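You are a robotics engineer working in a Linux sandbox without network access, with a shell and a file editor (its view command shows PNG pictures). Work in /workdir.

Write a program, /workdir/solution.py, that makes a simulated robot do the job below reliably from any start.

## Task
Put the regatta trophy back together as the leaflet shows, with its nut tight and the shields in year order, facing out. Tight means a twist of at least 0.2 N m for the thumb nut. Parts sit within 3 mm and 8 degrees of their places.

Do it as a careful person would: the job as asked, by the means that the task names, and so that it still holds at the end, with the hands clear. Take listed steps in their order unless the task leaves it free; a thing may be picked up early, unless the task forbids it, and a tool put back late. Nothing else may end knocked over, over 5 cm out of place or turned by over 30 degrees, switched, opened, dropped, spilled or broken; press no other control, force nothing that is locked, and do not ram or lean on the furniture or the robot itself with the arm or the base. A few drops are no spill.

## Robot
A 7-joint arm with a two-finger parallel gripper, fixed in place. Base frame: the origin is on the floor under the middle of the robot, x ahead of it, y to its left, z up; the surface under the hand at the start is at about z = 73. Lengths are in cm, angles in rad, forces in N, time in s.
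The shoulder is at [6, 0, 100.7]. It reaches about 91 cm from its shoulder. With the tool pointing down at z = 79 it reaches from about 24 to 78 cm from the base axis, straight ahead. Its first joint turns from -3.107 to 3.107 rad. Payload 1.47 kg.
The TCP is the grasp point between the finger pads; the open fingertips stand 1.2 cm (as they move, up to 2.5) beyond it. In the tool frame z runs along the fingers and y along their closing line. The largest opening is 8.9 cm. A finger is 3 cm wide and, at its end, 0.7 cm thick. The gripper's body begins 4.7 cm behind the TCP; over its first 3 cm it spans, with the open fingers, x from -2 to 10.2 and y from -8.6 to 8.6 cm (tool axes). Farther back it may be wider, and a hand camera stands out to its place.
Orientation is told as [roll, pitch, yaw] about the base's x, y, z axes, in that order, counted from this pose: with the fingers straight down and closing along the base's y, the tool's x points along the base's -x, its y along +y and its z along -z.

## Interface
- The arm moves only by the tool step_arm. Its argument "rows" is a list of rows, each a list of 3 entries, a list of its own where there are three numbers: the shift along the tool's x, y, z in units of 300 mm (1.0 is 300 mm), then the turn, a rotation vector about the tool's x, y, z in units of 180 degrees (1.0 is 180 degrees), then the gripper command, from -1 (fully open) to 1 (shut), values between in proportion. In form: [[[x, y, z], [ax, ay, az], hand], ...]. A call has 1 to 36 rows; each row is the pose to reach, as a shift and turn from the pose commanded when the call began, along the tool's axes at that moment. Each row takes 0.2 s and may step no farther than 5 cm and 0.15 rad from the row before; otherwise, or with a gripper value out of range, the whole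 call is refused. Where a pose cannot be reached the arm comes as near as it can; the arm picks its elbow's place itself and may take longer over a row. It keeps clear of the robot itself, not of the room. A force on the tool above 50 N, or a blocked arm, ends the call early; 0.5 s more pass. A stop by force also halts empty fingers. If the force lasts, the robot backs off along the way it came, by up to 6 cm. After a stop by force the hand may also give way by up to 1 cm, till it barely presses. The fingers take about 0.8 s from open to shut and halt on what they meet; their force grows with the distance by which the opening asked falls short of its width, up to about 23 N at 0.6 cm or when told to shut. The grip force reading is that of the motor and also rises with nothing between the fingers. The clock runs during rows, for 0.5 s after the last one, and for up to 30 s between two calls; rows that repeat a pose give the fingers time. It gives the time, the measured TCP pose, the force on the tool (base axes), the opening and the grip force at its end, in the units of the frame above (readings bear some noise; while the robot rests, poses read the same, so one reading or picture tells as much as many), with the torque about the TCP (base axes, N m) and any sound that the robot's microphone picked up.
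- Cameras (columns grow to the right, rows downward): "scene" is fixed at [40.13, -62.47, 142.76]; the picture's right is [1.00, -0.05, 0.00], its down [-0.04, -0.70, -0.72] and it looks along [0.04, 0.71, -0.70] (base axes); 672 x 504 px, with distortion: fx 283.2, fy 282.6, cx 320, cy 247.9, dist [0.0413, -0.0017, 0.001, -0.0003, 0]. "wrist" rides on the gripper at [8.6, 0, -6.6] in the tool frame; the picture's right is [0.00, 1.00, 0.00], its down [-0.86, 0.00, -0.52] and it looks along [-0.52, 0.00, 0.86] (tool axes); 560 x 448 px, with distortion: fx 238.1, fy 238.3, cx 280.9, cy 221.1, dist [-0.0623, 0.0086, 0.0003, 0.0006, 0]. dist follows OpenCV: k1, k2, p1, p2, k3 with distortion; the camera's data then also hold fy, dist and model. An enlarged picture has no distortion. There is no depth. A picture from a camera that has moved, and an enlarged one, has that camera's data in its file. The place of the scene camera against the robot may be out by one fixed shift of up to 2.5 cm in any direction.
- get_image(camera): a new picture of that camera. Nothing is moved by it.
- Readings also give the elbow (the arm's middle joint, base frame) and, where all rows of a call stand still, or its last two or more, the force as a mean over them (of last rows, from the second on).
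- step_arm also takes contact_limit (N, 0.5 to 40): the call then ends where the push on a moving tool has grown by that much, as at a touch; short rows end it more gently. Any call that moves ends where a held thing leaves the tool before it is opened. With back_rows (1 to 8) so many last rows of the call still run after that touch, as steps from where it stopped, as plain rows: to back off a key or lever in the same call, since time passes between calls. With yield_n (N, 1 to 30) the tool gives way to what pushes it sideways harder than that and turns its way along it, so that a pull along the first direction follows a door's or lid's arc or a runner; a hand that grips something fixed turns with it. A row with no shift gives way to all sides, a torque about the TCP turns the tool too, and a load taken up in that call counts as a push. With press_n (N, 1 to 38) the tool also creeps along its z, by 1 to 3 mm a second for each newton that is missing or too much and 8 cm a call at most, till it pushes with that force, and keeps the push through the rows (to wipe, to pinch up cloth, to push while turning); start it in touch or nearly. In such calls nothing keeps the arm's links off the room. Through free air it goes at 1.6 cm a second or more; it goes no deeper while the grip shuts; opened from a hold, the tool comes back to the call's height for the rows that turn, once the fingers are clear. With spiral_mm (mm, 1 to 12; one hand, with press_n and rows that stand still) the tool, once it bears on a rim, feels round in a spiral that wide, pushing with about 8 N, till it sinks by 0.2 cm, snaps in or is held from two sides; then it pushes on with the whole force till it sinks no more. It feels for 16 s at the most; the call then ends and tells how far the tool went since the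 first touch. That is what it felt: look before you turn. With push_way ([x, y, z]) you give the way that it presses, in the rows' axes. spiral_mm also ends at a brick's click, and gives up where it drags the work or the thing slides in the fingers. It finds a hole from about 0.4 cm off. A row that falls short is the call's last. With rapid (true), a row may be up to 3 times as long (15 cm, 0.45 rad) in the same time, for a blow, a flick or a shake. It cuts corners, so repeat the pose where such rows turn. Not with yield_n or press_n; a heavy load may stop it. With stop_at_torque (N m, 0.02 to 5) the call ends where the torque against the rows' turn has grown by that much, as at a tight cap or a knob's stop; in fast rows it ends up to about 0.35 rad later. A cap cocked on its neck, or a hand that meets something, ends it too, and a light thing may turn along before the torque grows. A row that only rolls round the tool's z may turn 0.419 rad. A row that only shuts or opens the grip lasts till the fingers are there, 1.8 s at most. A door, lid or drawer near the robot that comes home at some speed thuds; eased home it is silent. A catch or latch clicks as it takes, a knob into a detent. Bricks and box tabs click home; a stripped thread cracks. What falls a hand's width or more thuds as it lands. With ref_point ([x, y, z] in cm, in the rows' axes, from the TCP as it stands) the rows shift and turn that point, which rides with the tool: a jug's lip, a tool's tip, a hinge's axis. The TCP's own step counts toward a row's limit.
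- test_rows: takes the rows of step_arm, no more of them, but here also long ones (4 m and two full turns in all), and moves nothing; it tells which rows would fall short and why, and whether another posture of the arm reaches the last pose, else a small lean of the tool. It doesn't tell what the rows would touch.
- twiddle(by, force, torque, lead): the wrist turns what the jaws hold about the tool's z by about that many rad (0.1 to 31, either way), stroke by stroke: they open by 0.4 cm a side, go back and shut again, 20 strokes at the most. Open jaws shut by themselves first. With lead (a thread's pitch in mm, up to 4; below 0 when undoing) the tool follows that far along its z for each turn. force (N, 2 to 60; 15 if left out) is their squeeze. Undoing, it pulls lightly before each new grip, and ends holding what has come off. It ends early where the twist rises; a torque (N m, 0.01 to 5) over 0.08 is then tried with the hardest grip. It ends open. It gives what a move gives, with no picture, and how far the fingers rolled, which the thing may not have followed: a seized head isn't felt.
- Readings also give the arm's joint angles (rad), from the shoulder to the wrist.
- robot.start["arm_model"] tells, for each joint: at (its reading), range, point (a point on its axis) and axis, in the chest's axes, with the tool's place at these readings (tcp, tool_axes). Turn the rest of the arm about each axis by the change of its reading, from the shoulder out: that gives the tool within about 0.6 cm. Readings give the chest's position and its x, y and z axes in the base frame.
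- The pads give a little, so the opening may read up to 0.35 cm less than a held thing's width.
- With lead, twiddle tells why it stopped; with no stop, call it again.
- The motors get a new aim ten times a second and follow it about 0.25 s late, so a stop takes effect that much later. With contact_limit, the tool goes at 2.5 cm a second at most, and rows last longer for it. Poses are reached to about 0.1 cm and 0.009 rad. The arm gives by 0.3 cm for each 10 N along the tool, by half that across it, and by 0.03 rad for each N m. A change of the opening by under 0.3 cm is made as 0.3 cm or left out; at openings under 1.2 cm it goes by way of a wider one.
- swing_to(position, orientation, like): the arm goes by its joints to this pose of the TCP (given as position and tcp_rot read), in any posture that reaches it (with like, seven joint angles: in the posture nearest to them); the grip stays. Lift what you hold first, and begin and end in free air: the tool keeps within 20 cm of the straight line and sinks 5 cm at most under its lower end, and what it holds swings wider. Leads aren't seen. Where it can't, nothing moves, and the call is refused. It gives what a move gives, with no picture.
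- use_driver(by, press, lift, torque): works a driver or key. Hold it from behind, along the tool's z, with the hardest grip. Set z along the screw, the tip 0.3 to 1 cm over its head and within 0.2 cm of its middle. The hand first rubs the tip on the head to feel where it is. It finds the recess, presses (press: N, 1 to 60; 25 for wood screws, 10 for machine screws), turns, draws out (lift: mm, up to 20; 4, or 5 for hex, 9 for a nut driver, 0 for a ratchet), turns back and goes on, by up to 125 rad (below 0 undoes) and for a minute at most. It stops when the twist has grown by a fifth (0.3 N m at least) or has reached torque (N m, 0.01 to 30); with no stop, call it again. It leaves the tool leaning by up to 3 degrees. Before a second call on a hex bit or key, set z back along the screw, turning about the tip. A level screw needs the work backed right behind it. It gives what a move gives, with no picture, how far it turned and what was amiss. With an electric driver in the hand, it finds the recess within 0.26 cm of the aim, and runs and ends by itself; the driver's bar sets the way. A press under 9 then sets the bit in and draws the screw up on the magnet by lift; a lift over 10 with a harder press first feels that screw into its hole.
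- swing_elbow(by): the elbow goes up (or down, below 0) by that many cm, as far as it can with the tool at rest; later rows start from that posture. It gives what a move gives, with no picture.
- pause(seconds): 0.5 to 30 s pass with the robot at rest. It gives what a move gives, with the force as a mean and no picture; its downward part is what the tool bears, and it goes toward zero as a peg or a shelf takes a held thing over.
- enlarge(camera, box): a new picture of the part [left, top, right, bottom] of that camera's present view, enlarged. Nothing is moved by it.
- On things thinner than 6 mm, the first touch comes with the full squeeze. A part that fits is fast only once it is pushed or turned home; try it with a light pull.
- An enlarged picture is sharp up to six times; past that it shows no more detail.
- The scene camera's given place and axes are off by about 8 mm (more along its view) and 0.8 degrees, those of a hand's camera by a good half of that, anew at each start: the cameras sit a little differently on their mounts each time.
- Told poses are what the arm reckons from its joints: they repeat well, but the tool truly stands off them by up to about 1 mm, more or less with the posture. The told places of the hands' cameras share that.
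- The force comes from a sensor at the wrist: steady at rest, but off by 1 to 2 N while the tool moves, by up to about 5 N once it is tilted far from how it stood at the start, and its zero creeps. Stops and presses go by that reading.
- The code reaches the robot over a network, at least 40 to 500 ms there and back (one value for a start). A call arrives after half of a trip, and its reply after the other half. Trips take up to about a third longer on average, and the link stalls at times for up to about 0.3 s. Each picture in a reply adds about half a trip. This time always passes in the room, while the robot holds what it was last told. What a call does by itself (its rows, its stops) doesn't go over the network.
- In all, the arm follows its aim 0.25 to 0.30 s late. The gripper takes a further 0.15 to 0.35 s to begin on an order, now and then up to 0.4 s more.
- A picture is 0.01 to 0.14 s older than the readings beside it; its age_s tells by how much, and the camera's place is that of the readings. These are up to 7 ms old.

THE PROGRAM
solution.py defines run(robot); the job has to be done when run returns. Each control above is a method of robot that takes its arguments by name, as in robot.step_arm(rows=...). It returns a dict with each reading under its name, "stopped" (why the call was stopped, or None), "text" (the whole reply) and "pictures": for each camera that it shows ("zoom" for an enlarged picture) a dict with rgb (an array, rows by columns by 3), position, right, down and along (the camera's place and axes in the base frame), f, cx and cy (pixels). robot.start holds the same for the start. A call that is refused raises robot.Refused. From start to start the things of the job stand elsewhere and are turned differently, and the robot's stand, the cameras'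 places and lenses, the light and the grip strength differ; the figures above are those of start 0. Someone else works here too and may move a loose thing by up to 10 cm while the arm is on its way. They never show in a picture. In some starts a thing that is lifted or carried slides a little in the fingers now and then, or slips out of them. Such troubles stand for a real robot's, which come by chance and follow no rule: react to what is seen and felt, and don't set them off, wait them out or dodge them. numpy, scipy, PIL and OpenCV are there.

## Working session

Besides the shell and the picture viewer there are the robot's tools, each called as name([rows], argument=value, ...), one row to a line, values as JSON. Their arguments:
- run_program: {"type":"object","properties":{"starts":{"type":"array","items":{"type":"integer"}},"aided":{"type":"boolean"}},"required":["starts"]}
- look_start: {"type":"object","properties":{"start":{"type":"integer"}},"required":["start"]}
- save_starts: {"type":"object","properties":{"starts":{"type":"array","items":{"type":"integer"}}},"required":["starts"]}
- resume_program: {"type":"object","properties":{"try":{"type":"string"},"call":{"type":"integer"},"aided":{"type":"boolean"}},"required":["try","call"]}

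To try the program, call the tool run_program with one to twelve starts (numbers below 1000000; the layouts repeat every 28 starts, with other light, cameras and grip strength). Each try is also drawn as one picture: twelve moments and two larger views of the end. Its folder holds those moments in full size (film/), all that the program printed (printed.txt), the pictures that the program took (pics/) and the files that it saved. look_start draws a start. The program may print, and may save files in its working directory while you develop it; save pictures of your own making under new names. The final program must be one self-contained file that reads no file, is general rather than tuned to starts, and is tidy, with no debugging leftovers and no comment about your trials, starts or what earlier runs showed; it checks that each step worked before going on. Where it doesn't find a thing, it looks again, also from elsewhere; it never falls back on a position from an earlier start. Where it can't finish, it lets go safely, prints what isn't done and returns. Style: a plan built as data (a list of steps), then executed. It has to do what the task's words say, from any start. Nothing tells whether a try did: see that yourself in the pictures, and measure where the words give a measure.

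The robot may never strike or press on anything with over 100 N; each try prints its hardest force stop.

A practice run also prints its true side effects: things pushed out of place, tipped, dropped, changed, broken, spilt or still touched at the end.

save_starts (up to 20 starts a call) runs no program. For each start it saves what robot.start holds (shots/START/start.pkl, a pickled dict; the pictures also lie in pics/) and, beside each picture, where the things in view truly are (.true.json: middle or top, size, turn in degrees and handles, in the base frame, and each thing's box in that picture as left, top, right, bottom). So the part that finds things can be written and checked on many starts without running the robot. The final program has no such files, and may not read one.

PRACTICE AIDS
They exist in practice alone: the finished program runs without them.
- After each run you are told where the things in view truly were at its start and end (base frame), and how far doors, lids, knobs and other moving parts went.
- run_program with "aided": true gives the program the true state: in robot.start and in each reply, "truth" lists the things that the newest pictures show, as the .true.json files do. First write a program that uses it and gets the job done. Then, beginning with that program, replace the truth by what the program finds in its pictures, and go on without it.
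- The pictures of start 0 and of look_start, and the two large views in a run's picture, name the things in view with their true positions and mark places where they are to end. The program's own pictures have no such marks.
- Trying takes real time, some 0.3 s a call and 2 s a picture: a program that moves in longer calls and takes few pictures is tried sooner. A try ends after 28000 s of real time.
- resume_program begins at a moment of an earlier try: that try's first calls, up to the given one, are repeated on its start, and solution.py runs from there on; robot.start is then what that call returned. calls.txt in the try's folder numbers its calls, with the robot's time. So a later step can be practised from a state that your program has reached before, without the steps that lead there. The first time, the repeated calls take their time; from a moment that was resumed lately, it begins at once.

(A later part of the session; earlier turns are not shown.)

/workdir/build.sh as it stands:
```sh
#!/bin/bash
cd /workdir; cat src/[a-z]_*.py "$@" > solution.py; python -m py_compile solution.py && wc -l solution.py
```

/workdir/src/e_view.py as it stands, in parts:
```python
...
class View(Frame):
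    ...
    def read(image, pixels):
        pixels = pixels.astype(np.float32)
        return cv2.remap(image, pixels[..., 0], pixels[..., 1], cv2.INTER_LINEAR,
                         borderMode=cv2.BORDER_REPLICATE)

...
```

```bash
cd /workdir && cat src/g_sight.py
```

```text
# ---------------------------------------------------------------- seeing

# Slacks: how far a pose is likely to be off, along and about its three axes.
STILL = (0.1, 0.1, 0.04, 0.002, 0.002, 0.006)  # a thing on the table that has not stirred
STANDING = (0.6, 0.6, 0.04, 0.002, 0.002, 0.06)  # one that may have
FALLEN = (0.6, 0.6, 0.2, 0.06, 0.06, 0.1)  # a part that has come down on its edge, or against something
SPOTTED = (1.0, 1.0, 0.04, 0.002, 0.002, 0.1)  # a thing on level ground, after a quick look
LEANING = (1.0, 1.0, 0.15, 0.15, 0.15, 0.15)  # a part that is not at rest on it
SEATED = (0.06, 0.06, 0.03, 0.04, 0.03, 0.03)  # a part in its seat
EDGE_ON = (0.06, 0.06, 0.03, 0.04, 0.002, 0.03)  # the same, where the camera cannot see it tip
LET_GO = (0.1, 0.1, 0.3, 0.06, 0.05, 0.04)  # a part that has just been let go in its seat
ASIDE = (0.1, 0.3, 0.1, 0.002, 0.002, 0.002)  # the fingers, as the camera sees them
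WOBBLE = (0.04, 0.04, 0.04, 0.001, 0.001, 0.001)  # a told camera pose
MOUNTING = (0.8, 0.8, 0.8, 0.01, 0.01, 0.01)  # the camera on its bracket
ROUGH = (1.2, 0.9, 0.6, 0.4, 0.3, 0.2)  # how far edges are sought, round by round
COARSE = (0.6, 0.4, 0.25, 0.15, 0.08, 0.05, 0.05)
FINE = (0.15, 0.08, 0.05, 0.05)
SEEN, SURE = 0.52, 0.65  # the least support for a thing that is expected, and for one that is not
SWEEPS = (55, 1), (42, -1), (57, -1), (48, 1)  # the radius of a sweep, and the side that the camera is on
SIDELONG = (0, -0.4), (0, -0.2), (np.pi, 0.9), (0.5, -0.4), (-0.5, -0.4), (np.pi, 0.7), (0, 0)  # turns and leans
FROM_ABOVE = [(side * turn, lean, 0.45, -0.35) for turn, lean in ((1.57, 0.1), (0.6, 0.3), (2.6, -0.2))
              for side in (1, -1)]
ASLANT = [(turn, -0.35, -0.15) for turn in (1.9, -1.9, 0.0, 3.14, 1.0, -1.0)]
LETTERED = 0.08  # the least ripple of log brightness across a year
ALL_ROUND = upright(30, 10, TABLE), (65, 90)  # the middle and the span of all that the arm reaches


def about(slack, T):
    """A slack that is given along the room's axes, along those of a pose."""
    return np.sqrt(np.square(np.reshape(slack, (2, 3))) @ np.square(T[:3, :3])).ravel()


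class Eye:
    """The camera on the hand."""

    def __init__(self, arm):
        self.arm, self.mount = arm, Frame()
        self.lens = View(arm.robot.start["pictures"]["wrist"], self.mount)
        self.on_tool = inverse(arm.hand.pose) @ self.lens.local

    def look(self, points=None, margin=0.0):
        """A new picture; enlarged to these points and a margin round them, if they are given."""
        arm = self.arm
        if points is None:
            picture = arm.robot.get_image(camera="wrist")["pictures"]["wrist"]
        else:
            around = (points[:, None] + margin * np.vstack([np.eye(3), -np.eye(3)])).reshape(-1, 3)
            pixels = self.lens.project(around, arm.hand.pose @ self.on_tool @ self.mount.local)
            low, high = np.clip([pixels.min(0), pixels.max(0)], 0, self.lens.size)
            half = self.lens.size * max(((high - low) / self.lens.size).max(), 0.2) / 2
            middle = np.clip((low + high) / 2, half, self.lens.size - half)
            corners = [int(value) for value in np.r_[middle - half, middle + half]]
            picture = arm.robot.enlarge(camera="wrist", box=corners)["pictures"]["zoom"]
        view = View(picture, self.mount, things=arm.things)
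        arm.align(view.local @ inverse(self.on_tool))
        view.hand = [(fingers(arm.width), arm.hand.pose)]
        return view

    def centre(self):
        """Finds where the middle between the empty fingers lies for the camera."""
        arm = self.arm
        pads = Thing("pads", Kind(Shape(fingers(arm.width).corners[:2], spacing=0.15)), parent=arm.hand)
        view = self.look(pads.corners, 1.0)
        view.hand = view.things = ()
        fit([(view, pads)], {pads: ASIDE}, (0.3, 0.2, 0.15, 0.1) + FINE[1:])
        if view.support(pads) > 0.7:
            self.on_tool = pose((0, -pads.local[1, 3], 0)) @ self.on_tool
            arm.align(view.local @ inverse(self.on_tool))

    def go(self, T):
        """Takes the hand to a pose in free air, if the arm can get there."""
        arm = self.arm
        stance = arm.posture(T, 0.0, arm.width)
        if not stance or arm.clearance(T, arm.width, arm.cargo(), stance.angles) < 2.5:
            return False
        try:
            arm.travel(stance)
        except Missing:
            raise
        except Trouble:
            return False
        return True

    def visit(self, point, distance, yaw, leans):
        """Takes the camera to where it sees the point from this distance, clear of the fingers."""
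        for lean in leans:
            T = tool_pose((0, 0, 0), yaw, lean)
            T[:3, 3] = point - apply(T @ self.on_tool, distance * unit(np.array([0.0, -0.25, 1.0])))
            if self.go(T):
                return True
        return False

    def look_round(self, point, distance, points, margin, aslant=False):
        """Pictures that show these points, with the camera on different sides: from above, or aslant."""
        views, heading = [], self.arm.linkage.bearing(point)
        for turn, *leans in ASLANT if aslant else FROM_ABOVE:
            if len(views) < 2 + aslant and any(self.visit(point, distance + extra, heading + turn, leans)
                                               for extra in (0, 8)):
                view = self.look(points, margin)
                views += [view] * view.glimpses(points)
        return views

    def sweep(self, radius, side):
        """Pictures of all that lies before the robot, from high up."""
        arm, views = self.arm, []
        arm.rise(max(TABLE + 37 - arm.hand.pose[2, 3], 0))
        bearings = np.radians(np.arange(-50, 101, 25))
        if arm.linkage.bearing(arm.hand.pose[:3, 3]) > bearings.mean():
            bearings = bearings[::-1]
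        for bearing in bearings:
            x, y = arm.linkage.shoulder[:2] + radius * np.array([np.cos(bearing), np.sin(bearing)])
            if self.go(tool_pose((x, y, TABLE + 40), bearing + side * 1.57, 0.3)):
                views.append(self.look())
        return views


class Scout:
    """Finds the things and keeps track of them."""

    def __init__(self, arm):
        self.arm, self.eye = arm, Eye(arm)
        self.things = {name: Thing(name, kind) for name, kind in LOOSE.items()}
        self.shields = [Thing(name, SHIELD, slot, self.things["strip"]) for name, slot in zip(ENAMELS, STRIP_SLOTS)]
        rig = [Thing(name, kind, slot @ kind.sag, self.things["block"]) for name, (kind, slot) in RIG.items()]
        self.things.update({thing.name: thing for thing in self.shields + rig})
        self.calibrated, self.sweeps = False, cycle(SWEEPS[:1] + SWEEPS)

    def group(self, thing):
        """This thing and what stands on it."""
        return [other for other in self.things.values() if thing in other.chain]

    def extent(self, thing):
        """The corners of this thing and of what stands on it."""
        return np.vstack([other.corners for other in self.group(thing)])

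    def worktop(self):
        """The middle and the span of the table."""
        return self.things["leaflet"].pose @ upright(-5, -15), (60, 36)

    def enter(self, thing, known=True):
        """Enters a thing, with what stands on it, among those that the arm minds; or strikes it out."""
        group = self.group(thing)
        self.arm.things[:] = [other for other in self.arm.things if other not in group] + (group if known else [])

    def refit(self, views, thing, reaches=COARSE, slack=None):
        """Fits a thing, and all that stands together with it, to the pictures."""
        root = thing.chain[-1]
        group, tries = self.group(root), []
        start = [other.local for other in group]
        loose = STANDING if root.at_rest else FALLEN
        for freedom, rounds, favour in ((STILL, FINE, 0.03), (loose, reaches, 0.0)):
            for other, local in zip(group, start):
                other.local = local
            slacks = dict.fromkeys(group, SEATED) | {root: about(freedom, root.home)} | (slack or {})
            fit([(view, other) for view in views for other in group], slacks, rounds)
            tries.append((support(views, group) + support(views, [thing]) + 2 * favour,
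                          [other.local for other in group]))
        for other, local in zip(group, highest(tries)[1]):
            other.local = local
        root.home = slid(root.home, root.local)
        if thing.parent and support(views, [thing]) < 0.75:
            self.retilt(views, thing, slacks[thing])

    @staticmethod
    def retilt(views, part, slack):
        """Fits a part in its seat anew from several tilts, as it may lean any way there."""
        tries = [(support(views, [part]) + 0.03, part.local)]
        for tilt in circle(0.035, 0, 6):
            part.local = part.home @ pose(turn=tilt)
            fit([(view, part) for view in views], {part: slack}, FINE)
            tries.append((support(views, [part]), part.local))
        part.local = highest(tries)[1]

    def confirm(self, views, thing, reaches=COARSE, slack=None):
        """Refits a thing that has to be where it is believed to be, as has all that carries it."""
        root = thing.chain[-1]
        before = {other: (other.home, other.local) for other in self.group(root)}
        self.refit(views, thing, reaches, slack)
        own = self.group(thing)
        for blamed, members in ((root, [other for other in before if other not in own]), (thing, own)):
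            if members and max(support(views, members), support(views, self.group(blamed))) < SEEN:
                for member, (home, local) in before.items():
                    member.home, member.local = home, local
                raise Missing(blamed)

    def merit(self, views, thing):
        """How well the pictures bear a thing out, by its edges and colour, and how well it could be there."""
        merit = support(views, self.group(thing))
        if thing.kind.round:
            top = circle(0.95, thing.shape.vertices[:, 2].max() + 0.03, 16)
            hues = [hue for hue in (view.hue(thing, top) for view in views) if hue is not None]
            stray = min((np.linalg.norm(hue - thing.hue) for hue in hues), default=0.0)
            merit -= 0.5 * np.clip(stray - 0.35, 0, 0.6)
        if thing.parent:
            return merit + 0.05 - 0.5 * max(gap_between(thing.home, thing.local)[0] - 0.6, 0)
        points = apply(raised(thing.pose, 0.3), 0.7 * thing.shape.points[::4] + 0.3 * thing.shape.middle)
        gap = min((other.shape.distance(apply(inverse(other.pose), points), 1.0)
                   for other in self.arm.things if thing not in other.chain), default=1.0)
        return merit - 0.4 * (min(gap, points[:, 2].min() - TABLE) < -0.25)

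    def places(self, views, thing, ground, span, rests, floor=None):
        """Where a thing may be lying within a level area, by a quick look."""
        found = []
        for rest in rests:
            thing.put(rest)
            spins = not (thing.kind.round and abs(rest[2, 2]) > 0.9)
            count = 3 if floor or len(rests) > 12 else 8
            found += [(T @ rest, None) for T in scan(views, self.group(thing), ground, span, spins, count, floor)]
        return found

    def rank(self, views, thing, places):
        """Fits a thing at each of these places.  Gives the merits and the fitted places, the best first."""
        mount, group, ranking = self.eye.mount, self.group(thing), []
        mounting = mount.local
        self.enter(thing)
        for local, parent in places:
            thing.put(local, parent)
            near = [view for view in views if view.glimpses(self.extent(thing), thing)]
            slack = {thing: LET_GO if parent else about(SPOTTED if thing.at_rest else LEANING, local)}
            if not self.calibrated:
                mount.local, slack[mount] = mounting, MOUNTING
            fit([(view, other) for view in near for other in group], slack, ROUGH[2 * self.calibrated:])
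            fitted = slid(local, thing.local) if thing.at_rest else thing.local
            ranking.append((self.merit(near, thing) - 0.1 * (len(near) < 2), fitted, parent, mount.local))
        ranking.sort(key=lambda entry: -entry[0])
        mount.local = ranking[0][3]
        return [entry[:3] for entry in ranking]

    def roll_over(self, views, part):
        """Fits a flat part anew, turned about its own axes, as it may lean on something at any angle."""
        for turns in (np.outer(np.arange(-1.6, 1.7, 0.2), UP), 0.15 * np.vstack([np.eye(3), -np.eye(3), 0 * UP])):
            pivot = pose(part.shape.middle * UP)
            places = [(part.local @ pivot @ pose(turn=turn) @ inverse(pivot), None) for turn in turns]
            part.put(*self.rank(views, part, places)[0][1:])

    def single_out(self, thing, ranking, least=SURE):
        """Looks closely at the likeliest places for a thing.  Tells whether it is at one of them."""
        places, radius = [place for merit, *place in ranking if merit > least - 0.25], thing.shape.radius
        for _ in range(3):
            if not places:
                break
            thing.put(*places[0])
            point, points = thing.middle, self.extent(thing)
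            views = self.eye.look_round(point, 23 + radius, points, 4.0)
            if thing.kind.perches or not thing.standing:
                views += self.eye.look_round(point, 23 + radius, points, 4.0, aslant=True)
            gaps = [np.linalg.norm(apply(Frame(*place).pose, thing.shape.middle) - point) for place in places]
            thing.put(*self.rank(views, thing, [place for place, gap in zip(places, gaps) if gap < radius + 2])[0][1:])
            if not thing.parent and thing.kind.perches and self.merit(views, thing) < least:
                self.roll_over(views, thing)
            self.refit(views, thing, slack={thing: LET_GO} if thing.parent else None)
            if self.merit(views, thing) > least:
                if thing.kind is SHIELD and not thing.parent:
                    self.read_shields(views, [thing])
                return True
            places = [place for place, gap in zip(places, gaps) if gap >= radius + 2]
        return False

    def find(self, views, thing, ground, span):
        """Puts a thing at its likeliest place on the table.  Tells whether it is there."""
        places = self.places(views, thing, ground, span, [np.eye(4)])
        if thing.kind is PLINTH:  # it looks much the same from behind
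            places += [(T @ HALF_TURN, None) for T, _ in places[:3]]
        ranking = self.rank(views, thing, places)
        best, T, _ = ranking[0]
        rival = max((merit for merit, other, _ in ranking if max(gap_between(T, other)) > 1), default=0.0)
        thing.put(T)
        if self.calibrated:
            found = best > max(0.7, rival + 0.2) or self.single_out(thing, ranking, SURE - 0.05)
        else:
            found = best > max(SEEN, rival + 0.08)
        self.enter(thing, found)
        return found

    def searches(self, point, kind):
        """Ever wider searches round a point: the pictures, the ground that they cover, and the poses to look for."""
        area = upright(*point[:2], TABLE)
        views = self.eye.look_round(area[:3, 3], 40, apply(area, circle(19, 0)), 1.0)
        yield views, area, (22, 22), kind.rests
        if kind.grips:
            views += self.eye.look_round(area[:3, 3], 40, apply(area, circle(14, 0)), 1.0, aslant=True)
            yield views, area, (20, 20), kind.rests + kind.perches
            yield views, area, (16, 16), leanings(kind)
        for sweep in SWEEPS[:3]:
            yield self.eye.sweep(*sweep), *self.worktop(), kind.rests + kind.perches

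    def seek(self, thing, hints=()):
        """Looks for a thing that is not where it was; hints are seats that it may have dropped into."""
        was, point = (thing.local, thing.parent), thing.middle
        tall, hints = not thing.kind.grips, [*hints, was] if thing.parent else list(hints)
        self.enter(thing, tall)
        for count, (views, ground, span, rests) in enumerate(self.searches(point, thing.kind)):
            places = self.places(views, thing, ground, span, rests)
            for floor in map(self.things.get, ("plinth", "strip", "block", "hull") * (not tall and len(rests) < 12)):
                *half, top = np.abs(floor.shape.corners[0]).max(0)
                if floor is not thing and floor.standing:
                    places += self.places(views, thing, raised(floor.pose, top), half, rests, floor)
            if self.single_out(thing, self.rank(views, thing, places + hints), SURE + 0.02 * (1 - count)):
                return
            thing.put(*was)
            self.enter(thing, tall)
        raise Defeat(f"the {thing.name} is nowhere to be seen")

    def calibrate(self):
        """Finds how the camera sits on its bracket, from pictures of the plinth from all sides."""
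        plinth, mount, views = self.things["plinth"], self.eye.mount, []
        heading = self.arm.linkage.bearing(plinth.middle)
        for turn, lean in ((0.9, 0), (1.6, 0.5), (2.4, -0.1), (3.14, 0.6), (3.9, -0.1), (4.7, 0.5), (5.4, 0)):
            if self.eye.visit(apply(plinth.pose, (0, 0, 4)), 27, heading + turn, (lean, 0.2)):
                view, tries = self.eye.look(plinth.corners, 1.5), []
                for x, y, _ in [(0, 0, 0), *circle(1.3, 0, 8)]:
                    view.local = pose((x, y, 0)) @ view.home
                    fit([(view, plinth)], {view: (1, 1, 1, 0.02, 0.02, 0.02)}, ROUGH + (0.1,))
                    tries.append((view.support(plinth), view.local))
                best, view.local = highest(tries)
                if best > SEEN:
                    views.append(view)
                slack = {mount: MOUNTING, plinth: (3, 3, 0.03, 0.001, 0.001, 0.1)} | dict.fromkeys(views, WOBBLE)
                fit([(view, plinth) for view in views], slack, (0.1, 0.1, 0.05))
        if len(views) < 4 or max(gap_between(view.home, view.local)[0] for view in views) > 0.25:
            raise Trouble("the pictures of the plinth do not agree")
        plinth.put(slid(plinth.home, plinth.local))
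        self.calibrated = True

    @staticmethod
    def read_shields(views, shields):
        """Turns each shield so that its year is on its -y side, and tells them apart by their enamels.

        Gives the number of years that show.
        """
        faces = [[face for face in (view.face(shield) for view in views) if face] for shield in shields]
        if not all(faces):
            return 0
        places, misfits, years = [], [], 0
        for shield, (ripple, side, hue) in zip(shields, map(highest, faces)):
            front = ripple > LETTERED
            places.append((shield.home @ (HALF_TURN if front == (side > 0) else np.eye(4)), shield.parent))
            misfits.append([np.square(hue - other.hue).sum() if front else 0.01 * (other is not shield)
                            for other in shields])
            years += front
        for i, j in zip(*linear_sum_assignment(misfits)):
            shields[j].put(*places[i])
        return years

    def read_row(self, base):
        """Reads the shields that stand in a row on a base.  Tells whether enough of their years have shown."""
        views, row = [], np.vstack([shield.corners for shield in self.shields])
        for first, side in product((0, 2, 4), (1.57, -1.57)):
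            if any(self.eye.visit(row.mean(0), distance, yaw_of(base.pose) + side + turn, [lean])
                   for (turn, lean), distance in product(SIDELONG[first:], (26, 33))):
                views.append(self.eye.look(row, 2.5))
                self.confirm(views[-1:], base)
                for shield in self.shields:
                    if views[-1].face(shield) and views[-1].support(shield) < SEEN - 0.05:
                        raise Missing(shield)
                if self.read_shields(views, self.shields) >= len(self.shields) - 1:
                    return True
        return False

    def survey(self):
        """Looks for the things that are not yet known, in one sweep.  Tells whether all are known now."""
        arm, things = self.arm, self.things
        if not self.calibrated:
            del arm.things[:], arm.bounds[1:]
        views = self.eye.sweep(*next(self.sweeps))
        if not self.calibrated:
            for name in ("plinth", "leaflet", "block"):
                if not self.find(views, things[name], *ALL_ROUND):
                    raise Trouble(f"the {name} is not in sight")
            arm.bounds[1:] = [Thing("furniture", kind, parent=things["leaflet"]) for kind in (FURNITURE, CLUTTER)]
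            self.calibrate()
            for name in ("leaflet", "block"):
                self.refit(views, things[name], ROUGH)
        return all([things[name] in arm.things or self.find(views, things[name], *self.worktop()) for name in LOOSE])
```

```bash
cd /workdir && ./build.sh && awk 'length>120' solution.py | wc -l && mkdir -p old/src_run035 && cp src/* old/src_run035/
```

```text
1916 solution.py
0
```

run_program(starts=[231,232,233,234,235,236,237,238,239,240])

```text
start 231: the program ran to its end; ended at 1040 s after 479 calls; force stops 0; side effects: none; picture: runs/035_start231/film.png
truly, at the start (base frame, cm): trophy plinth middle [37.4, 39.6, 80.2], turned -45.0 degrees; round tier middle [19.8, 71.5, 73.9], turned 177.0 degrees; bell foot middle [16.6, 60.5, 73.8], turned -127.0 degrees; column middle [14.8, 53.3, 74.3], turned 6.0 degrees; sea disc middle [19.1, 41.9, 73.6], turned -29.0 degrees; boat hull middle [7.9, 37.7, 74.3], turned -45.0 degrees; mainsail middle [52.0, 23.8, 83.0], turned -42.0 degrees; jib sail middle [60.3, 16.4, 81.3], turned -42.0 degrees; rudder middle [51.3, 16.4, 76.2], turned -42.0 degrees; year shield middle [34.6, 20.1, 76.0], turned -46.0 degrees; year shield middle [22.9, 32.1, 76.0], turned -46.0 degrees; year shield middle [38.5, 16.1, 76.0], turned -46.0 degrees; year shield middle [30.7, 24.1, 76.0], turned -46.0 degrees; year shield middle [26.8, 28.1, 76.0], turned -46.0 degrees; thumb nut middle [3.2, 68.8, 73.7], turned 33.0 degrees; sail block middle [53.1, 18.8, 75.2], turned -42.0 degrees
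truly, at the end (base frame, cm): trophy plinth middle [37.4, 39.6, 80.2], turned -45.0 degrees; round tier middle [37.9, 40.0, 77.3], turned -96.0 degrees; boat hull middle [37.4, 40.6, 84.9], turned -46.0 degrees; mainsail middle [38.6, 39.4, 91.8], turned -46.0 degrees; jib sail middle [33.1, 45.1, 90.1], turned -46.0 degrees; rudder middle [42.4, 35.5, 85.0], turned -46.0 degrees; year shield middle [28.3, 42.4, 77.4], turned -45.0 degrees; year shield middle [31.4, 39.4, 77.4], turned -45.0 degrees; year shield middle [34.1, 36.4, 77.4], turned -45.0 degrees; year shield middle [37.2, 33.6, 77.4], turned -45.0 degrees; year shield middle [40.1, 30.4, 77.4], turned -45.0 degrees; thumb nut middle [37.9, 40.1, 86.9], turned -57.0 degrees; leaflet middle [49.4, 58.2, 86.3], turned -45.0 degrees; shield strip middle [30.7, 24.1, 74.0], turned -45.0 degrees; regatta trophy middle [80.7, 46.5, 115.9], turned -45.0 degrees
The trophy is together.

start 232: the program ran to its end; ended at 1023 s after 558 calls; force stops 0; side effects: none; picture: runs/035_start232/film.png
truly, at the start (base frame, cm): trophy plinth middle [63.4, 22.0, 80.2], turned -42.0 degrees; round tier middle [40.8, 28.0, 73.9], turned 115.0 degrees; bell foot middle [52.1, 40.8, 73.8], turned 137.0 degrees; column middle [47.9, 57.7, 74.3], turned -162.0 degrees; sea disc middle [27.6, 42.4, 73.6], turned -51.0 degrees; boat hull middle [31.4, 23.2, 74.3], turned -49.0 degrees; mainsail middle [76.8, 4.4, 83.0], turned -27.0 degrees; jib sail middle [86.6, -0.7, 81.3], turned -27.0 degrees; rudder middle [77.9, -3.0, 76.2], turned -27.0 degrees; year shield middle [60.5, -4.0, 76.0], turned -49.0 degrees; year shield middle [49.5, 8.6, 76.0], turned -49.0 degrees; year shield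 middle [64.2, -8.2, 76.0], turned -49.0 degrees; year shield middle [56.8, 0.2, 76.0], turned -49.0 degrees; year shield middle [53.2, 4.4, 76.0], turned -49.0 degrees; thumb nut middle [47.4, 20.2, 73.7], turned 161.0 degrees; red plug middle [23.9, 55.3, 73.6], turned -45.0 degrees
truly, at the end (base frame, cm): trophy plinth middle [63.4, 22.0, 80.2], turned -42.0 degrees; round tier middle [63.9, 22.6, 77.3], turned -17.0 degrees; bell foot middle [63.9, 22.6, 79.0], turned 143.0 degrees; column middle [63.9, 22.6, 81.1], turned 69.0 degrees; sea disc middle [63.9, 22.6, 83.0], turned -71.0 degrees; boat hull middle [63.3, 23.0, 84.9], turned -42.0 degrees; mainsail middle [64.6, 21.8, 91.8], turned -42.0 degrees; jib sail middle [58.7, 27.2, 90.1], turned -42.0 degrees; rudder middle [68.7, 18.2, 85.0], turned -43.0 degrees; year shield middle [54.2, 24.4, 77.4], turned -42.0 degrees; year shield middle [57.4, 21.5, 77.4], turned -42.0 degrees; year shield middle [60.4, 18.6, 77.4], turned -42.0 degrees; year shield middle [63.5, 15.9, 77.4], turned -42.0 degrees; year shield middle [66.7, 13.1, 77.4], turned -42.0 degrees; thumb nut middle [63.9, 22.5, 86.9], turned 153.0 degrees; leaflet middle [76.8, 37.2, 86.3], turned -45.0 degrees
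the yellow shield has slipped out of the fingers; trying again
The trophy is together.

start 233: the program ran to its end; ended at 1096 s after 555 calls; force stops 0; side effects: none; picture: runs/035_start233/film.png
truly, at the start (base frame, cm): trophy plinth middle [30.0, 45.7, 80.2], turned -48.0 degrees; round tier middle [5.9, 65.6, 73.9], turned 57.0 degrees; bell foot middle [18.3, 32.8, 73.8], turned -82.0 degrees; column middle [17.9, 67.2, 74.3], turned 105.0 degrees; sea disc middle [0.3, 74.1, 73.6], turned 143.0 degrees; boat hull middle [5.8, 45.1, 74.3], turned -45.0 degrees; mainsail middle [46.5, 30.7, 83.0], turned -53.0 degrees; jib sail middle [53.3, 21.9, 81.3], turned -53.0 degrees; rudder middle [44.4, 23.6, 76.2], turned -53.0 degrees; year shield middle [36.0, 15.3, 76.0], turned -36.0 degrees; year shield middle [22.3, 25.1, 76.0], turned -36.0 degrees; year shield middle [40.6, 12.1, 76.0], turned -36.0 degrees; year shield middle [31.4, 18.6, 76.0], turned -36.0 degrees; year shield middle [26.9, 21.8, 76.0], turned -36.0 degrees; thumb nut middle [-4.3, 59.9, 73.7], turned -24.0 degrees; sail block middle [46.7, 25.6, 75.2], turned -53.0 degrees
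truly, at the end (base frame, cm): trophy plinth middle [30.0, 45.7, 80.2], turned -48.0 degrees; round tier middle [30.5, 46.1, 77.3], turned 145.0 degrees; bell foot middle [30.5, 46.2, 79.0], turned -176.0 degrees; sea disc middle [30.6, 46.2, 83.0], turned -169.0 degrees; boat hull middle [30.0, 46.8, 84.9], turned -49.0 degrees; mainsail middle [31.2, 45.5, 91.8], turned -49.0 degrees; jib sail middle [25.9, 51.4, 90.1], turned -48.0 degrees; rudder middle [34.7, 41.4, 85.0], turned -49.0 degrees; year shield middle [21.1, 49.1, 77.4], turned -48.0 degrees; year shield middle [23.9, 45.8, 77.4], turned -48.0 degrees; year shield middle [26.7, 42.7, 77.4], turned -47.0 degrees; year shield middle [29.6, 39.7, 77.4], turned -48.0 degrees; year shield middle [32.3, 36.5, 77.4], turned -49.0 degrees; thumb nut middle [30.6, 46.2, 86.9], turned -118.0 degrees; leaflet middle [45.9, 59.3, 86.3], turned -47.0 degrees; sail block middle [46.7, 25.6, 75.2], turned -52.0 degrees
the blue shield does not go in; trying again
the column is not where it was; trying again
The trophy is together.

start 234: the program ran to its end; ended at 1047 s after 498 calls; force stops 0; side effects: none; picture: runs/035_start234/film.png
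truly, at the start (base frame, cm): trophy plinth middle [60.3, -22.0, 80.2], turned 79.0 degrees; round tier middle [52.4, -1.1, 73.9], turned 84.0 degrees; bell foot middle [63.9, -4.2, 73.8], turned -36.0 degrees; column middle [77.5, 6.3, 74.3], turned 141.0 degrees; sea disc middle [57.6, 14.4, 73.6], turned -8.0 degrees; boat hull middle [40.8, -6.4, 74.3], turned -101.0 degrees; mainsail middle [61.4, -50.0, 83.0], turned -64.0 degrees; jib sail middle [66.3, -60.0, 81.3], turned -64.0 degrees; rudder middle [57.9, -56.5, 76.2], turned -64.0 degrees; year shield middle [38.9, -47.4, 76.0], turned -96.0 degrees; year shield middle [40.6, -30.6, 76.0], turned -96.0 degrees; year shield middle [38.3, -52.9, 76.0], turned -96.0 degrees; year shield middle [39.4, -41.8, 76.0], turned -96.0 degrees; year shield middle [40.0, -36.2, 76.0], turned -96.0 degrees; thumb nut middle [72.0, 0.1, 73.7], turned 104.0 degrees
truly, at the end (base frame, cm): trophy plinth middle [60.3, -22.0, 80.2], turned 79.0 degrees; round tier middle [59.6, -21.9, 77.3], turned 118.0 degrees; bell foot middle [59.6, -21.8, 79.0], turned 51.0 degrees; sea disc middle [59.6, -21.9, 83.0], turned 2.0 degrees; boat hull middle [59.5, -22.6, 84.9], turned 80.0 degrees; mainsail middle [59.8, -20.9, 91.8], turned 80.0 degrees; jib sail middle [58.4, -28.7, 90.1], turned 80.0 degrees; rudder middle [60.8, -15.5, 85.0], turned 80.0 degrees; year shield middle [63.2, -31.1, 77.4], turned 80.0 degrees; year shield middle [63.9, -26.9, 77.4], turned 80.0 degrees; year shield middle [64.7, -22.8, 77.4], turned 80.0 degrees; year shield middle [65.5, -18.7, 77.4], turned 80.0 degrees; year shield middle [66.2, -14.5, 77.4], turned 80.0 degrees; thumb nut middle [59.6, -21.8, 86.9], turned -46.0 degrees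; leaflet middle [80.6, -28.0, 86.3], turned -90.0 degrees
The trophy is together.

start 235: the program ran to its end; ended at 1027 s after 473 calls; force stops 0; side effects: none; picture: runs/035_start235/film.png
truly, at the start (base frame, cm): trophy plinth middle [54.1, 3.9, 80.2], turned -89.0 degrees; round tier middle [42.3, 3.9, 73.9], turned 107.0 degrees; bell foot middle [51.6, 46.8, 73.8], turned 15.0 degrees; column middle [37.9, 42.7, 74.3], turned 151.0 degrees; sea disc middle [51.9, 27.6, 73.6], turned 49.0 degrees; boat hull middle [37.9, 26.8, 74.3], turned 113.0 degrees; mainsail middle [58.4, -17.0, 83.0], turned -81.0 degrees; jib sail middle [60.2, -28.0, 81.3], turned -81.0 degrees; rudder middle [53.2, -22.3, 76.2], turned -81.0 degrees; year shield middle [36.7, -21.7, 76.0], turned -104.0 degrees; year shield middle [40.7, -5.4, 76.0], turned -104.0 degrees; year shield middle [35.4, -27.2, 76.0], turned -104.0 degrees; year shield middle [38.1, -16.3, 76.0], turned -104.0 degrees; year shield middle [39.4, -10.8, 76.0], turned -104.0 degrees; thumb nut middle [31.4, 10.1, 73.7], turned -179.0 degrees; shield strip middle [38.1, -16.3, 74.0], turned -104.0 degrees
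truly, at the end (base frame, cm): trophy plinth middle [54.1, 3.9, 80.2], turned -89.0 degrees; round tier middle [54.8, 3.8, 77.3], turned 155.0 degrees; bell foot middle [54.7, 3.9, 79.0], turned -112.0 degrees; sea disc middle [54.8, 3.9, 83.0], turned -88.0 degrees; boat hull middle [54.8, 4.7, 84.9], turned -89.0 degrees; mainsail middle [54.8, 3.0, 91.8], turned -89.0 degrees; jib sail middle [54.6, 11.0, 90.1], turned -89.0 degrees; rudder middle [54.9, -2.5, 85.0], turned -88.0 degrees; year shield middle [49.4, 12.2, 77.4], turned -89.0 degrees; year shield middle [49.5, 8.0, 77.4], turned -88.0 degrees; year shield middle [49.6, 3.8, 77.4], turned -89.0 degrees; year shield middle [49.7, -0.4, 77.4], turned -89.0 degrees; year shield middle [49.8, -4.6, 77.4], turned -89.0 degrees; thumb nut middle [54.8, 3.9, 86.9], turned 21.0 degrees; leaflet middle [74.2, 7.5, 86.3], turned -89.0 degrees; regatta trophy middle [90.0, -19.1, 115.9], turned -90.0 degrees
The trophy is together.

start 236: the program ran to its end; ended at 1119 s after 499 calls; force stops 0; side effects: none; picture: runs/035_start236/film.png
truly, at the start (base frame, cm): trophy plinth middle [36.9, 43.3, 80.2], turned -68.0 degrees; round tier middle [-4.7, 63.0, 73.9], turned -50.0 degrees; bell foot middle [25.6, 59.1, 73.8], turned -143.0 degrees; column middle [2.3, 47.8, 74.3], turned 14.0 degrees; sea disc middle [12.2, 58.6, 73.6], turned 34.0 degrees; boat hull middle [14.7, 40.7, 74.3], turned -54.0 degrees; mainsail middle [51.0, 26.8, 83.0], turned -38.0 degrees; jib sail middle [59.8, 20.0, 81.3], turned -38.0 degrees; rudder middle [50.8, 19.4, 76.2], turned -38.0 degrees; year shield middle [39.1, 15.3, 76.0], turned -42.0 degrees; year shield middle [26.6,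 26.5, 76.0], turned -42.0 degrees; year shield middle [43.3, 11.6, 76.0], turned -42.0 degrees; year shield middle [35.0, 19.1, 76.0], turned -42.0 degrees; year shield middle [30.8, 22.8, 76.0], turned -42.0 degrees; thumb nut middle [10.5, 78.5, 73.7], turned -119.0 degrees; shield strip middle [35.0, 19.1, 74.0], turned -42.0 degrees
truly, at the end (base frame, cm): trophy plinth middle [36.9, 43.3, 80.2], turned -68.0 degrees; round tier middle [37.6, 43.6, 77.3], turned -162.0 degrees; bell foot middle [37.6, 43.5, 79.0], turned 133.0 degrees; boat hull middle [37.3, 44.2, 84.9], turned -68.0 degrees; mainsail middle [37.9, 42.6, 91.8], turned -69.0 degrees; jib sail middle [35.1, 50.1, 90.1], turned -69.0 degrees; rudder middle [40.0, 37.6, 85.0], turned -69.0 degrees; year shield middle [29.7, 49.4, 77.4], turned -68.0 degrees; year shield middle [31.2, 45.5, 77.4], turned -68.0 degrees; year shield middle [32.7, 41.6, 77.4], turned -68.0 degrees; year shield middle [34.2, 37.7, 77.4], turned -69.0 degrees; year shield middle [35.8, 33.8, 77.4], turned -68.0 degrees; thumb nut middle [37.6, 43.5, 86.9], turned 130.0 degrees; leaflet middle [50.6, 62.2, 86.3], turned -47.0 degrees
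The trophy is together.

start 237: the program ran to its end; ended at 1110 s after 537 calls; force stops 0; side effects: none; picture: runs/035_start237/film.png
truly, at the start (base frame, cm): trophy plinth middle [42.1, 42.4, 80.2], turned -37.0 degrees; round tier middle [24.7, 51.7, 73.9], turned -43.0 degrees; bell foot middle [32.2, 78.2, 73.8], turned -124.0 degrees; column middle [11.4, 62.9, 74.3], turned -100.0 degrees; sea disc middle [22.9, 60.2, 73.6], turned 53.0 degrees; boat hull middle [21.3, 37.4, 74.3], turned -78.0 degrees; mainsail middle [57.1, 25.9, 83.0], turned -50.0 degrees; jib sail middle [64.2, 17.4, 81.3], turned -50.0 degrees; rudder middle [55.3, 18.7, 76.2], turned -50.0 degrees; year shield middle [46.5, 14.0, 76.0], turned -34.0 degrees; year shield middle [32.5, 23.4, 76.0], turned -34.0 degrees; year shield middle [51.1, 10.9, 76.0], turned -34.0 degrees; year shield middle [41.8, 17.1, 76.0], turned -34.0 degrees; year shield middle [37.2, 20.3, 76.0], turned -34.0 degrees; thumb nut middle [10.9, 55.8, 73.7], turned -34.0 degrees; shield strip middle [41.8, 17.1, 74.0], turned -34.0 degrees
truly, at the end (base frame, cm): trophy plinth middle [42.1, 42.3, 80.2], turned -37.0 degrees; round tier middle [42.5, 42.9, 77.3], turned 128.0 degrees; bell foot middle [42.5, 42.9, 79.0], turned 11.0 degrees; sea disc middle [42.5, 42.9, 83.0], turned 84.0 degrees; boat hull middle [42.0, 43.4, 84.9], turned -37.0 degrees; mainsail middle [43.4, 42.4, 91.8], turned -37.0 degrees; jib sail middle [37.0, 47.1, 90.1], turned -37.0 degrees; rudder middle [47.7, 39.1, 85.0], turned -36.0 degrees; year shield middle [32.7, 43.8, 77.4], turned -37.0 degrees; year shield middle [36.1, 41.3, 77.4], turned -37.0 degrees; year shield middle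 [39.5, 38.7, 77.4], turned -38.0 degrees; year shield middle [42.7, 36.3, 77.4], turned -37.0 degrees; year shield middle [46.1, 33.7, 77.4], turned -37.0 degrees; thumb nut middle [42.6, 42.9, 86.9], turned -6.0 degrees; leaflet middle [54.7, 59.9, 86.3], turned -45.0 degrees; regatta trophy middle [84.3, 50.1, 115.9], turned -45.0 degrees
the round tier has slipped out of the fingers; trying again
The trophy is together.

start 238: the program ran to its end; ended at 1149 s after 527 calls; force stops 0; side effects: none; picture: runs/035_start238/film.png
truly, at the start (base frame, cm): trophy plinth middle [38.7, 37.4, 80.2], turned -45.0 degrees; round tier middle [14.0, 34.2, 73.9], turned -10.0 degrees; bell foot middle [22.0, 73.3, 73.8], turned -94.0 degrees; column middle [6.6, 68.5, 74.3], turned -29.0 degrees; sea disc middle [21.9, 58.2, 73.6], turned 7.0 degrees; boat hull middle [4.4, 47.1, 74.3], turned 129.0 degrees; mainsail middle [57.7, 27.0, 83.0], turned -33.0 degrees; jib sail middle [67.0, 20.9, 81.3], turned -33.0 degrees; rudder middle [58.1, 19.5, 76.2], turned -33.0 degrees; year shield middle [33.9, 16.9, 76.0], turned -41.0 degrees; year shield middle [21.2, 27.9, 76.0], turned -41.0 degrees; year shield middle [38.2, 13.3, 76.0], turned -41.0 degrees; year shield middle [29.7, 20.6, 76.0], turned -41.0 degrees; year shield middle [25.4, 24.2, 76.0], turned -41.0 degrees; thumb nut middle [25.4, 49.3, 73.7], turned -42.0 degrees; sail block middle [59.6, 22.2, 75.2], turned -33.0 degrees
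truly, at the end (base frame, cm): trophy plinth middle [32.4, 32.1, 80.2], turned -41.0 degrees; round tier middle [32.8, 32.7, 77.3], turned -74.0 degrees; bell foot middle [32.9, 32.6, 79.0], turned 115.0 degrees; column middle [32.8, 32.6, 81.1], turned -137.0 degrees; sea disc middle [32.8, 32.7, 83.0], turned -12.0 degrees; boat hull middle [32.3, 33.1, 84.9], turned -42.0 degrees; mainsail middle [33.6, 32.0, 91.8], turned -42.0 degrees; jib sail middle [27.6, 37.3, 90.1], turned -42.0 degrees; rudder middle [37.6, 28.3, 85.0], turned -42.0 degrees; year shield middle [23.1, 34.2, 77.4], turned -41.0 degrees; year shield middle [26.3, 31.5, 77.4], turned -41.0 degrees; year shield middle [29.4, 28.7, 77.4], turned -41.0 degrees; year shield middle [32.5, 25.9, 77.4], turned -41.0 degrees; year shield middle [35.7, 23.2, 77.4], turned -41.0 degrees; thumb nut middle [32.9, 32.6, 86.9], turned -110.0 degrees; shield strip middle [29.6, 20.5, 74.0], turned -41.0 degrees
the pictures of the plinth do not agree; trying again
The trophy is together.

start 239: the program ran to its end; ended at 1067 s after 473 calls; force stops 0; side effects: none; picture: runs/035_start239/film.png
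truly, at the start (base frame, cm): trophy plinth middle [39.2, 32.7, 80.2], turned -45.0 degrees; round tier middle [28.7, 54.6, 73.9], turned -71.0 degrees; bell foot middle [22.4, 42.8, 73.8], turned -140.0 degrees; column middle [17.5, 50.7, 74.3], turned 124.0 degrees; sea disc middle [21.5, 30.8, 73.6], turned -85.0 degrees; boat hull middle [3.9, 55.1, 74.3], turned -114.0 degrees; mainsail middle [61.2, 25.3, 83.0], turned -41.0 degrees; jib sail middle [69.6, 18.0, 81.3], turned -41.0 degrees; rudder middle [60.6, 17.9, 76.2], turned -41.0 degrees; year shield middle [44.0, 3.8, 76.0], turned -52.0 degrees; year shield middle [33.7, 17.0, 76.0], turned -52.0 degrees; year shield middle [47.5, -0.6, 76.0], turned -52.0 degrees; year shield middle [40.6, 8.2, 76.0], turned -52.0 degrees; year shield middle [37.1, 12.6, 76.0], turned -52.0 degrees; thumb nut middle [12.9, 32.4, 73.7], turned -150.0 degrees
truly, at the end (base frame, cm): trophy plinth middle [39.2, 32.7, 80.2], turned -45.0 degrees; round tier middle [39.6, 33.2, 77.3], turned 132.0 degrees; bell foot middle [39.6, 33.2, 79.0], turned -113.0 degrees; column middle [39.7, 33.2, 81.1], turned -35.0 degrees; boat hull middle [39.1, 33.8, 84.9], turned -45.0 degrees; mainsail middle [40.4, 32.5, 91.8], turned -45.0 degrees; jib sail middle [34.7, 38.1, 90.1], turned -45.0 degrees; rudder middle [44.2, 28.7, 85.0], turned -44.0 degrees; year shield middle [30.0, 35.5, 77.4], turned -45.0 degrees; year shield middle [33.0, 32.5, 77.4], turned -45.0 degrees; year shield middle [36.0, 29.5, 77.4], turned -44.0 degrees; year shield middle [38.9, 26.6, 77.4], turned -45.0 degrees; year shield middle [41.9, 23.6, 77.4], turned -45.0 degrees; thumb nut middle [39.6, 33.2, 86.9], turned 155.0 degrees; leaflet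 middle [55.6, 51.3, 86.3], turned -45.0 degrees
The trophy is together.

start 240: the program ran to its end; ended at 1128 s after 476 calls; force stops 0; side effects: none; picture: runs/035_start240/film.png
truly, at the start (base frame, cm): trophy plinth middle [49.9, 43.0, 80.2], turned -47.0 degrees; round tier middle [31.9, 56.5, 73.9], turned 52.0 degrees; bell foot middle [25.3, 69.0, 73.8], turned -80.0 degrees; column middle [40.8, 66.1, 74.3], turned -103.0 degrees; sea disc middle [12.9, 68.7, 73.6], turned -126.0 degrees; boat hull middle [19.4, 47.1, 74.3], turned -15.0 degrees; mainsail middle [62.7, 27.6, 83.0], turned -45.0 degrees; jib sail middle [70.5, 19.7, 81.3], turned -45.0 degrees; rudder middle [61.5, 20.3, 76.2], turned -45.0 degrees; year shield middle [48.4, 20.0, 76.0], turned -44.0 degrees; year shield middle [36.3, 31.7, 76.0], turned -44.0 degrees; year shield middle [52.4, 16.1, 76.0], turned -44.0 degrees; year shield middle [44.4, 23.9, 76.0], turned -44.0 degrees; year shield middle [40.4, 27.8, 76.0], turned -44.0 degrees; thumb nut middle [41.7, 17.2, 73.7], turned 25.0 degrees; shield strip middle [44.4, 23.9, 74.0], turned -44.0 degrees
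truly, at the end (base frame, cm): trophy plinth middle [49.9, 43.0, 80.2], turned -47.0 degrees; round tier middle [50.4, 43.5, 77.3], turned -17.0 degrees; bell foot middle [50.4, 43.4, 79.0], turned 115.0 degrees; column middle [50.4, 43.5, 81.1], turned -126.0 degrees; sea disc middle [50.4, 43.5, 83.0], turned -149.0 degrees; boat hull middle [49.9, 44.1, 84.9], turned -47.0 degrees; mainsail middle [51.1, 42.8, 91.8], turned -47.0 degrees; jib sail middle [45.7, 48.7, 90.1], turned -47.0 degrees; rudder middle [54.7, 38.8, 85.0], turned -47.0 degrees; year shield middle [40.9, 46.1, 77.4], turned -48.0 degrees; year shield middle [43.7, 43.0, 77.4], turned -47.0 degrees; year shield middle [46.6, 39.9, 77.4], turned -47.0 degrees; year shield middle [49.4, 36.8, 77.4], turned -48.0 degrees; year shield middle [52.3, 33.9, 77.4], turned -47.0 degrees; thumb nut middle [50.4, 43.5, 86.9], turned 40.0 degrees; shield strip middle [44.4, 23.9, 74.0], turned -44.0 degrees
The trophy is together.
```

```bash
cd /workdir && cat rows.py && ls runs/035_start231 && ls runs/035_start231/pics | tail -6 && diff <(cat src/[a-z]_*.py) solution.py && echo same
```

```text
"""rows.py RUN start:x,y,yaw ... -> tmp/rows.png: the best late frontal view of the shield row in each try"""
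import sys, json, glob, re, numpy as np, cv2
run = sys.argv[1]; tiles = []
for arg in sys.argv[2:]:
    start, rest = arg.split(":"); x, y, yaw = map(float, rest.split(",")); a = np.radians(yaw)
    ex, ey, ez = np.array([np.cos(a), np.sin(a), 0]), np.array([-np.sin(a), np.cos(a), 0]), np.array([0, 0, 1.])
    mid = np.array([x, y, 78.0]) - 4.5 * ey
    quad = np.array([mid + sx * 11.5 * ex + sz * 2.8 * ez for sx, sz in ((-1, 1), (1, 1), (1, -1), (-1, -1))])
    files = sorted(glob.glob(f"runs/{run}_start{start}/pics/*_zoom.json")); best = []
    for i, f in enumerate(files):
        c = json.load(open(f)); c = c.get("camera", c)
        P, R = np.array(c["position"]), np.array([c["right"], c["down"], c["along"]])
        q = (quad - P) @ R.T
        if (q[:, 2] < 5).any() or (P - mid) @ -ey <= 0: continue
        px = q[:, :2] / q[:, 2:] * c["f"] + (c["cx"], c["cy"])
        if px.min() < -5 or (px.max(0) > np.array(cv2.imread(f.replace(".json", ".png")).shape[1::-1]) + 5).any(): continue
        best.append((cv2.contourArea(px.astype(np.float32)), i / len(files), f, px))
    late = [b for b in best if b[1] > 0.25]
    area, when, f, px = max(late, key=lambda b: b[0])
    im = cv2.imread(f.replace(".json", ".png"))
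    H = cv2.getPerspectiveTransform(px.astype(np.float32), np.float32([(0, 0), (575, 0), (575, 140), (0, 140)]))
    t = cv2.warpPerspective(im, H, (575, 140), flags=cv2.INTER_CUBIC)
    t = (np.clip(t / np.percentile(t, 99), 0, 1) ** 0.75 * 255).astype(np.uint8)
    cv2.putText(t, f"{start} {f[-13:-10]}", (2, 12), 0, 0.45, (0, 255, 255), 1); tiles.append(t)
tiles += [0 * tiles[0]] * (len(tiles) % 2)
cv2.imwrite("tmp/rows.png", np.vstack([np.hstack(tiles[i:i + 2]) for i in range(0, len(tiles), 2)]))
calls.txt
film
film.png
pics
printed.txt
solution.py
523_zoom.json
523_zoom.png
526_zoom.json
526_zoom.png
530_zoom.json
530_zoom.png
same
```

```bash
cd /workdir && python rows.py 35 231:37.4,39.6,-45 232:63.4,22.0,-42 233:30.0,45.7,-48 234:60.3,-22.0,79 235:54.1,3.9,-89 236:36.9,43.3,-68 237:42.1,42.3,-37 238:32.4,32.1,-41 239:39.2,32.7,-45 240:49.9,43.0,-47 && echo ok && ls -la tmp/rows.png
```

```text
Traceback (most recent call last):
  File "/workdir/rows.py", line 19, in <module>
    area, when, f, px = max(late, key=lambda b: b[0])
                        ~~~^^^^^^^^^^^^^^^^^^^^^^^^^^
ValueError: max() iterable argument is empty
```

```bash
cd /workdir && python rows.py 035 231:37.4,39.6,-45 232:63.4,22.0,-42 233:30.0,45.7,-48 234:60.3,-22.0,79 235:54.1,3.9,-89 236:36.9,43.3,-68 237:42.1,42.3,-37 238:32.4,32.1,-41 239:39.2,32.7,-45 240:49.9,43.0,-47 && echo ok && ls -la tmp/rows.png
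```

```text
Traceback (most recent call last):
  File "/workdir/rows.py", line 19, in <module>
    area, when, f, px = max(late, key=lambda b: b[0])
                        ~~~^^^^^^^^^^^^^^^^^^^^^^^^^^
ValueError: max() iterable argument is empty
```

```bash
cd /workdir && python - <<'E'
s=open('rows.py').read()
s=s.replace("    area, when, f, px = max(late","    if not late: print('no frontal view', start); continue\n    area, when, f, px = max(late")
open('rows.py','w').write(s)
E
python rows.py 035 231:37.4,39.6,-45 232:63.4,22.0,-42 233:30.0,45.7,-48 234:60.3,-22.0,79 235:54.1,3.9,-89 236:36.9,43.3,-68 237:42.1,42.3,-37 238:32.4,32.1,-41 239:39.2,32.7,-45 240:49.9,43.0,-47 && echo ok && ls -la tmp/rows.png
```

```text
no frontal view 233
ok
-rw-r--r-- 1 agent agent 1128092 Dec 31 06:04 tmp/rows.png
```

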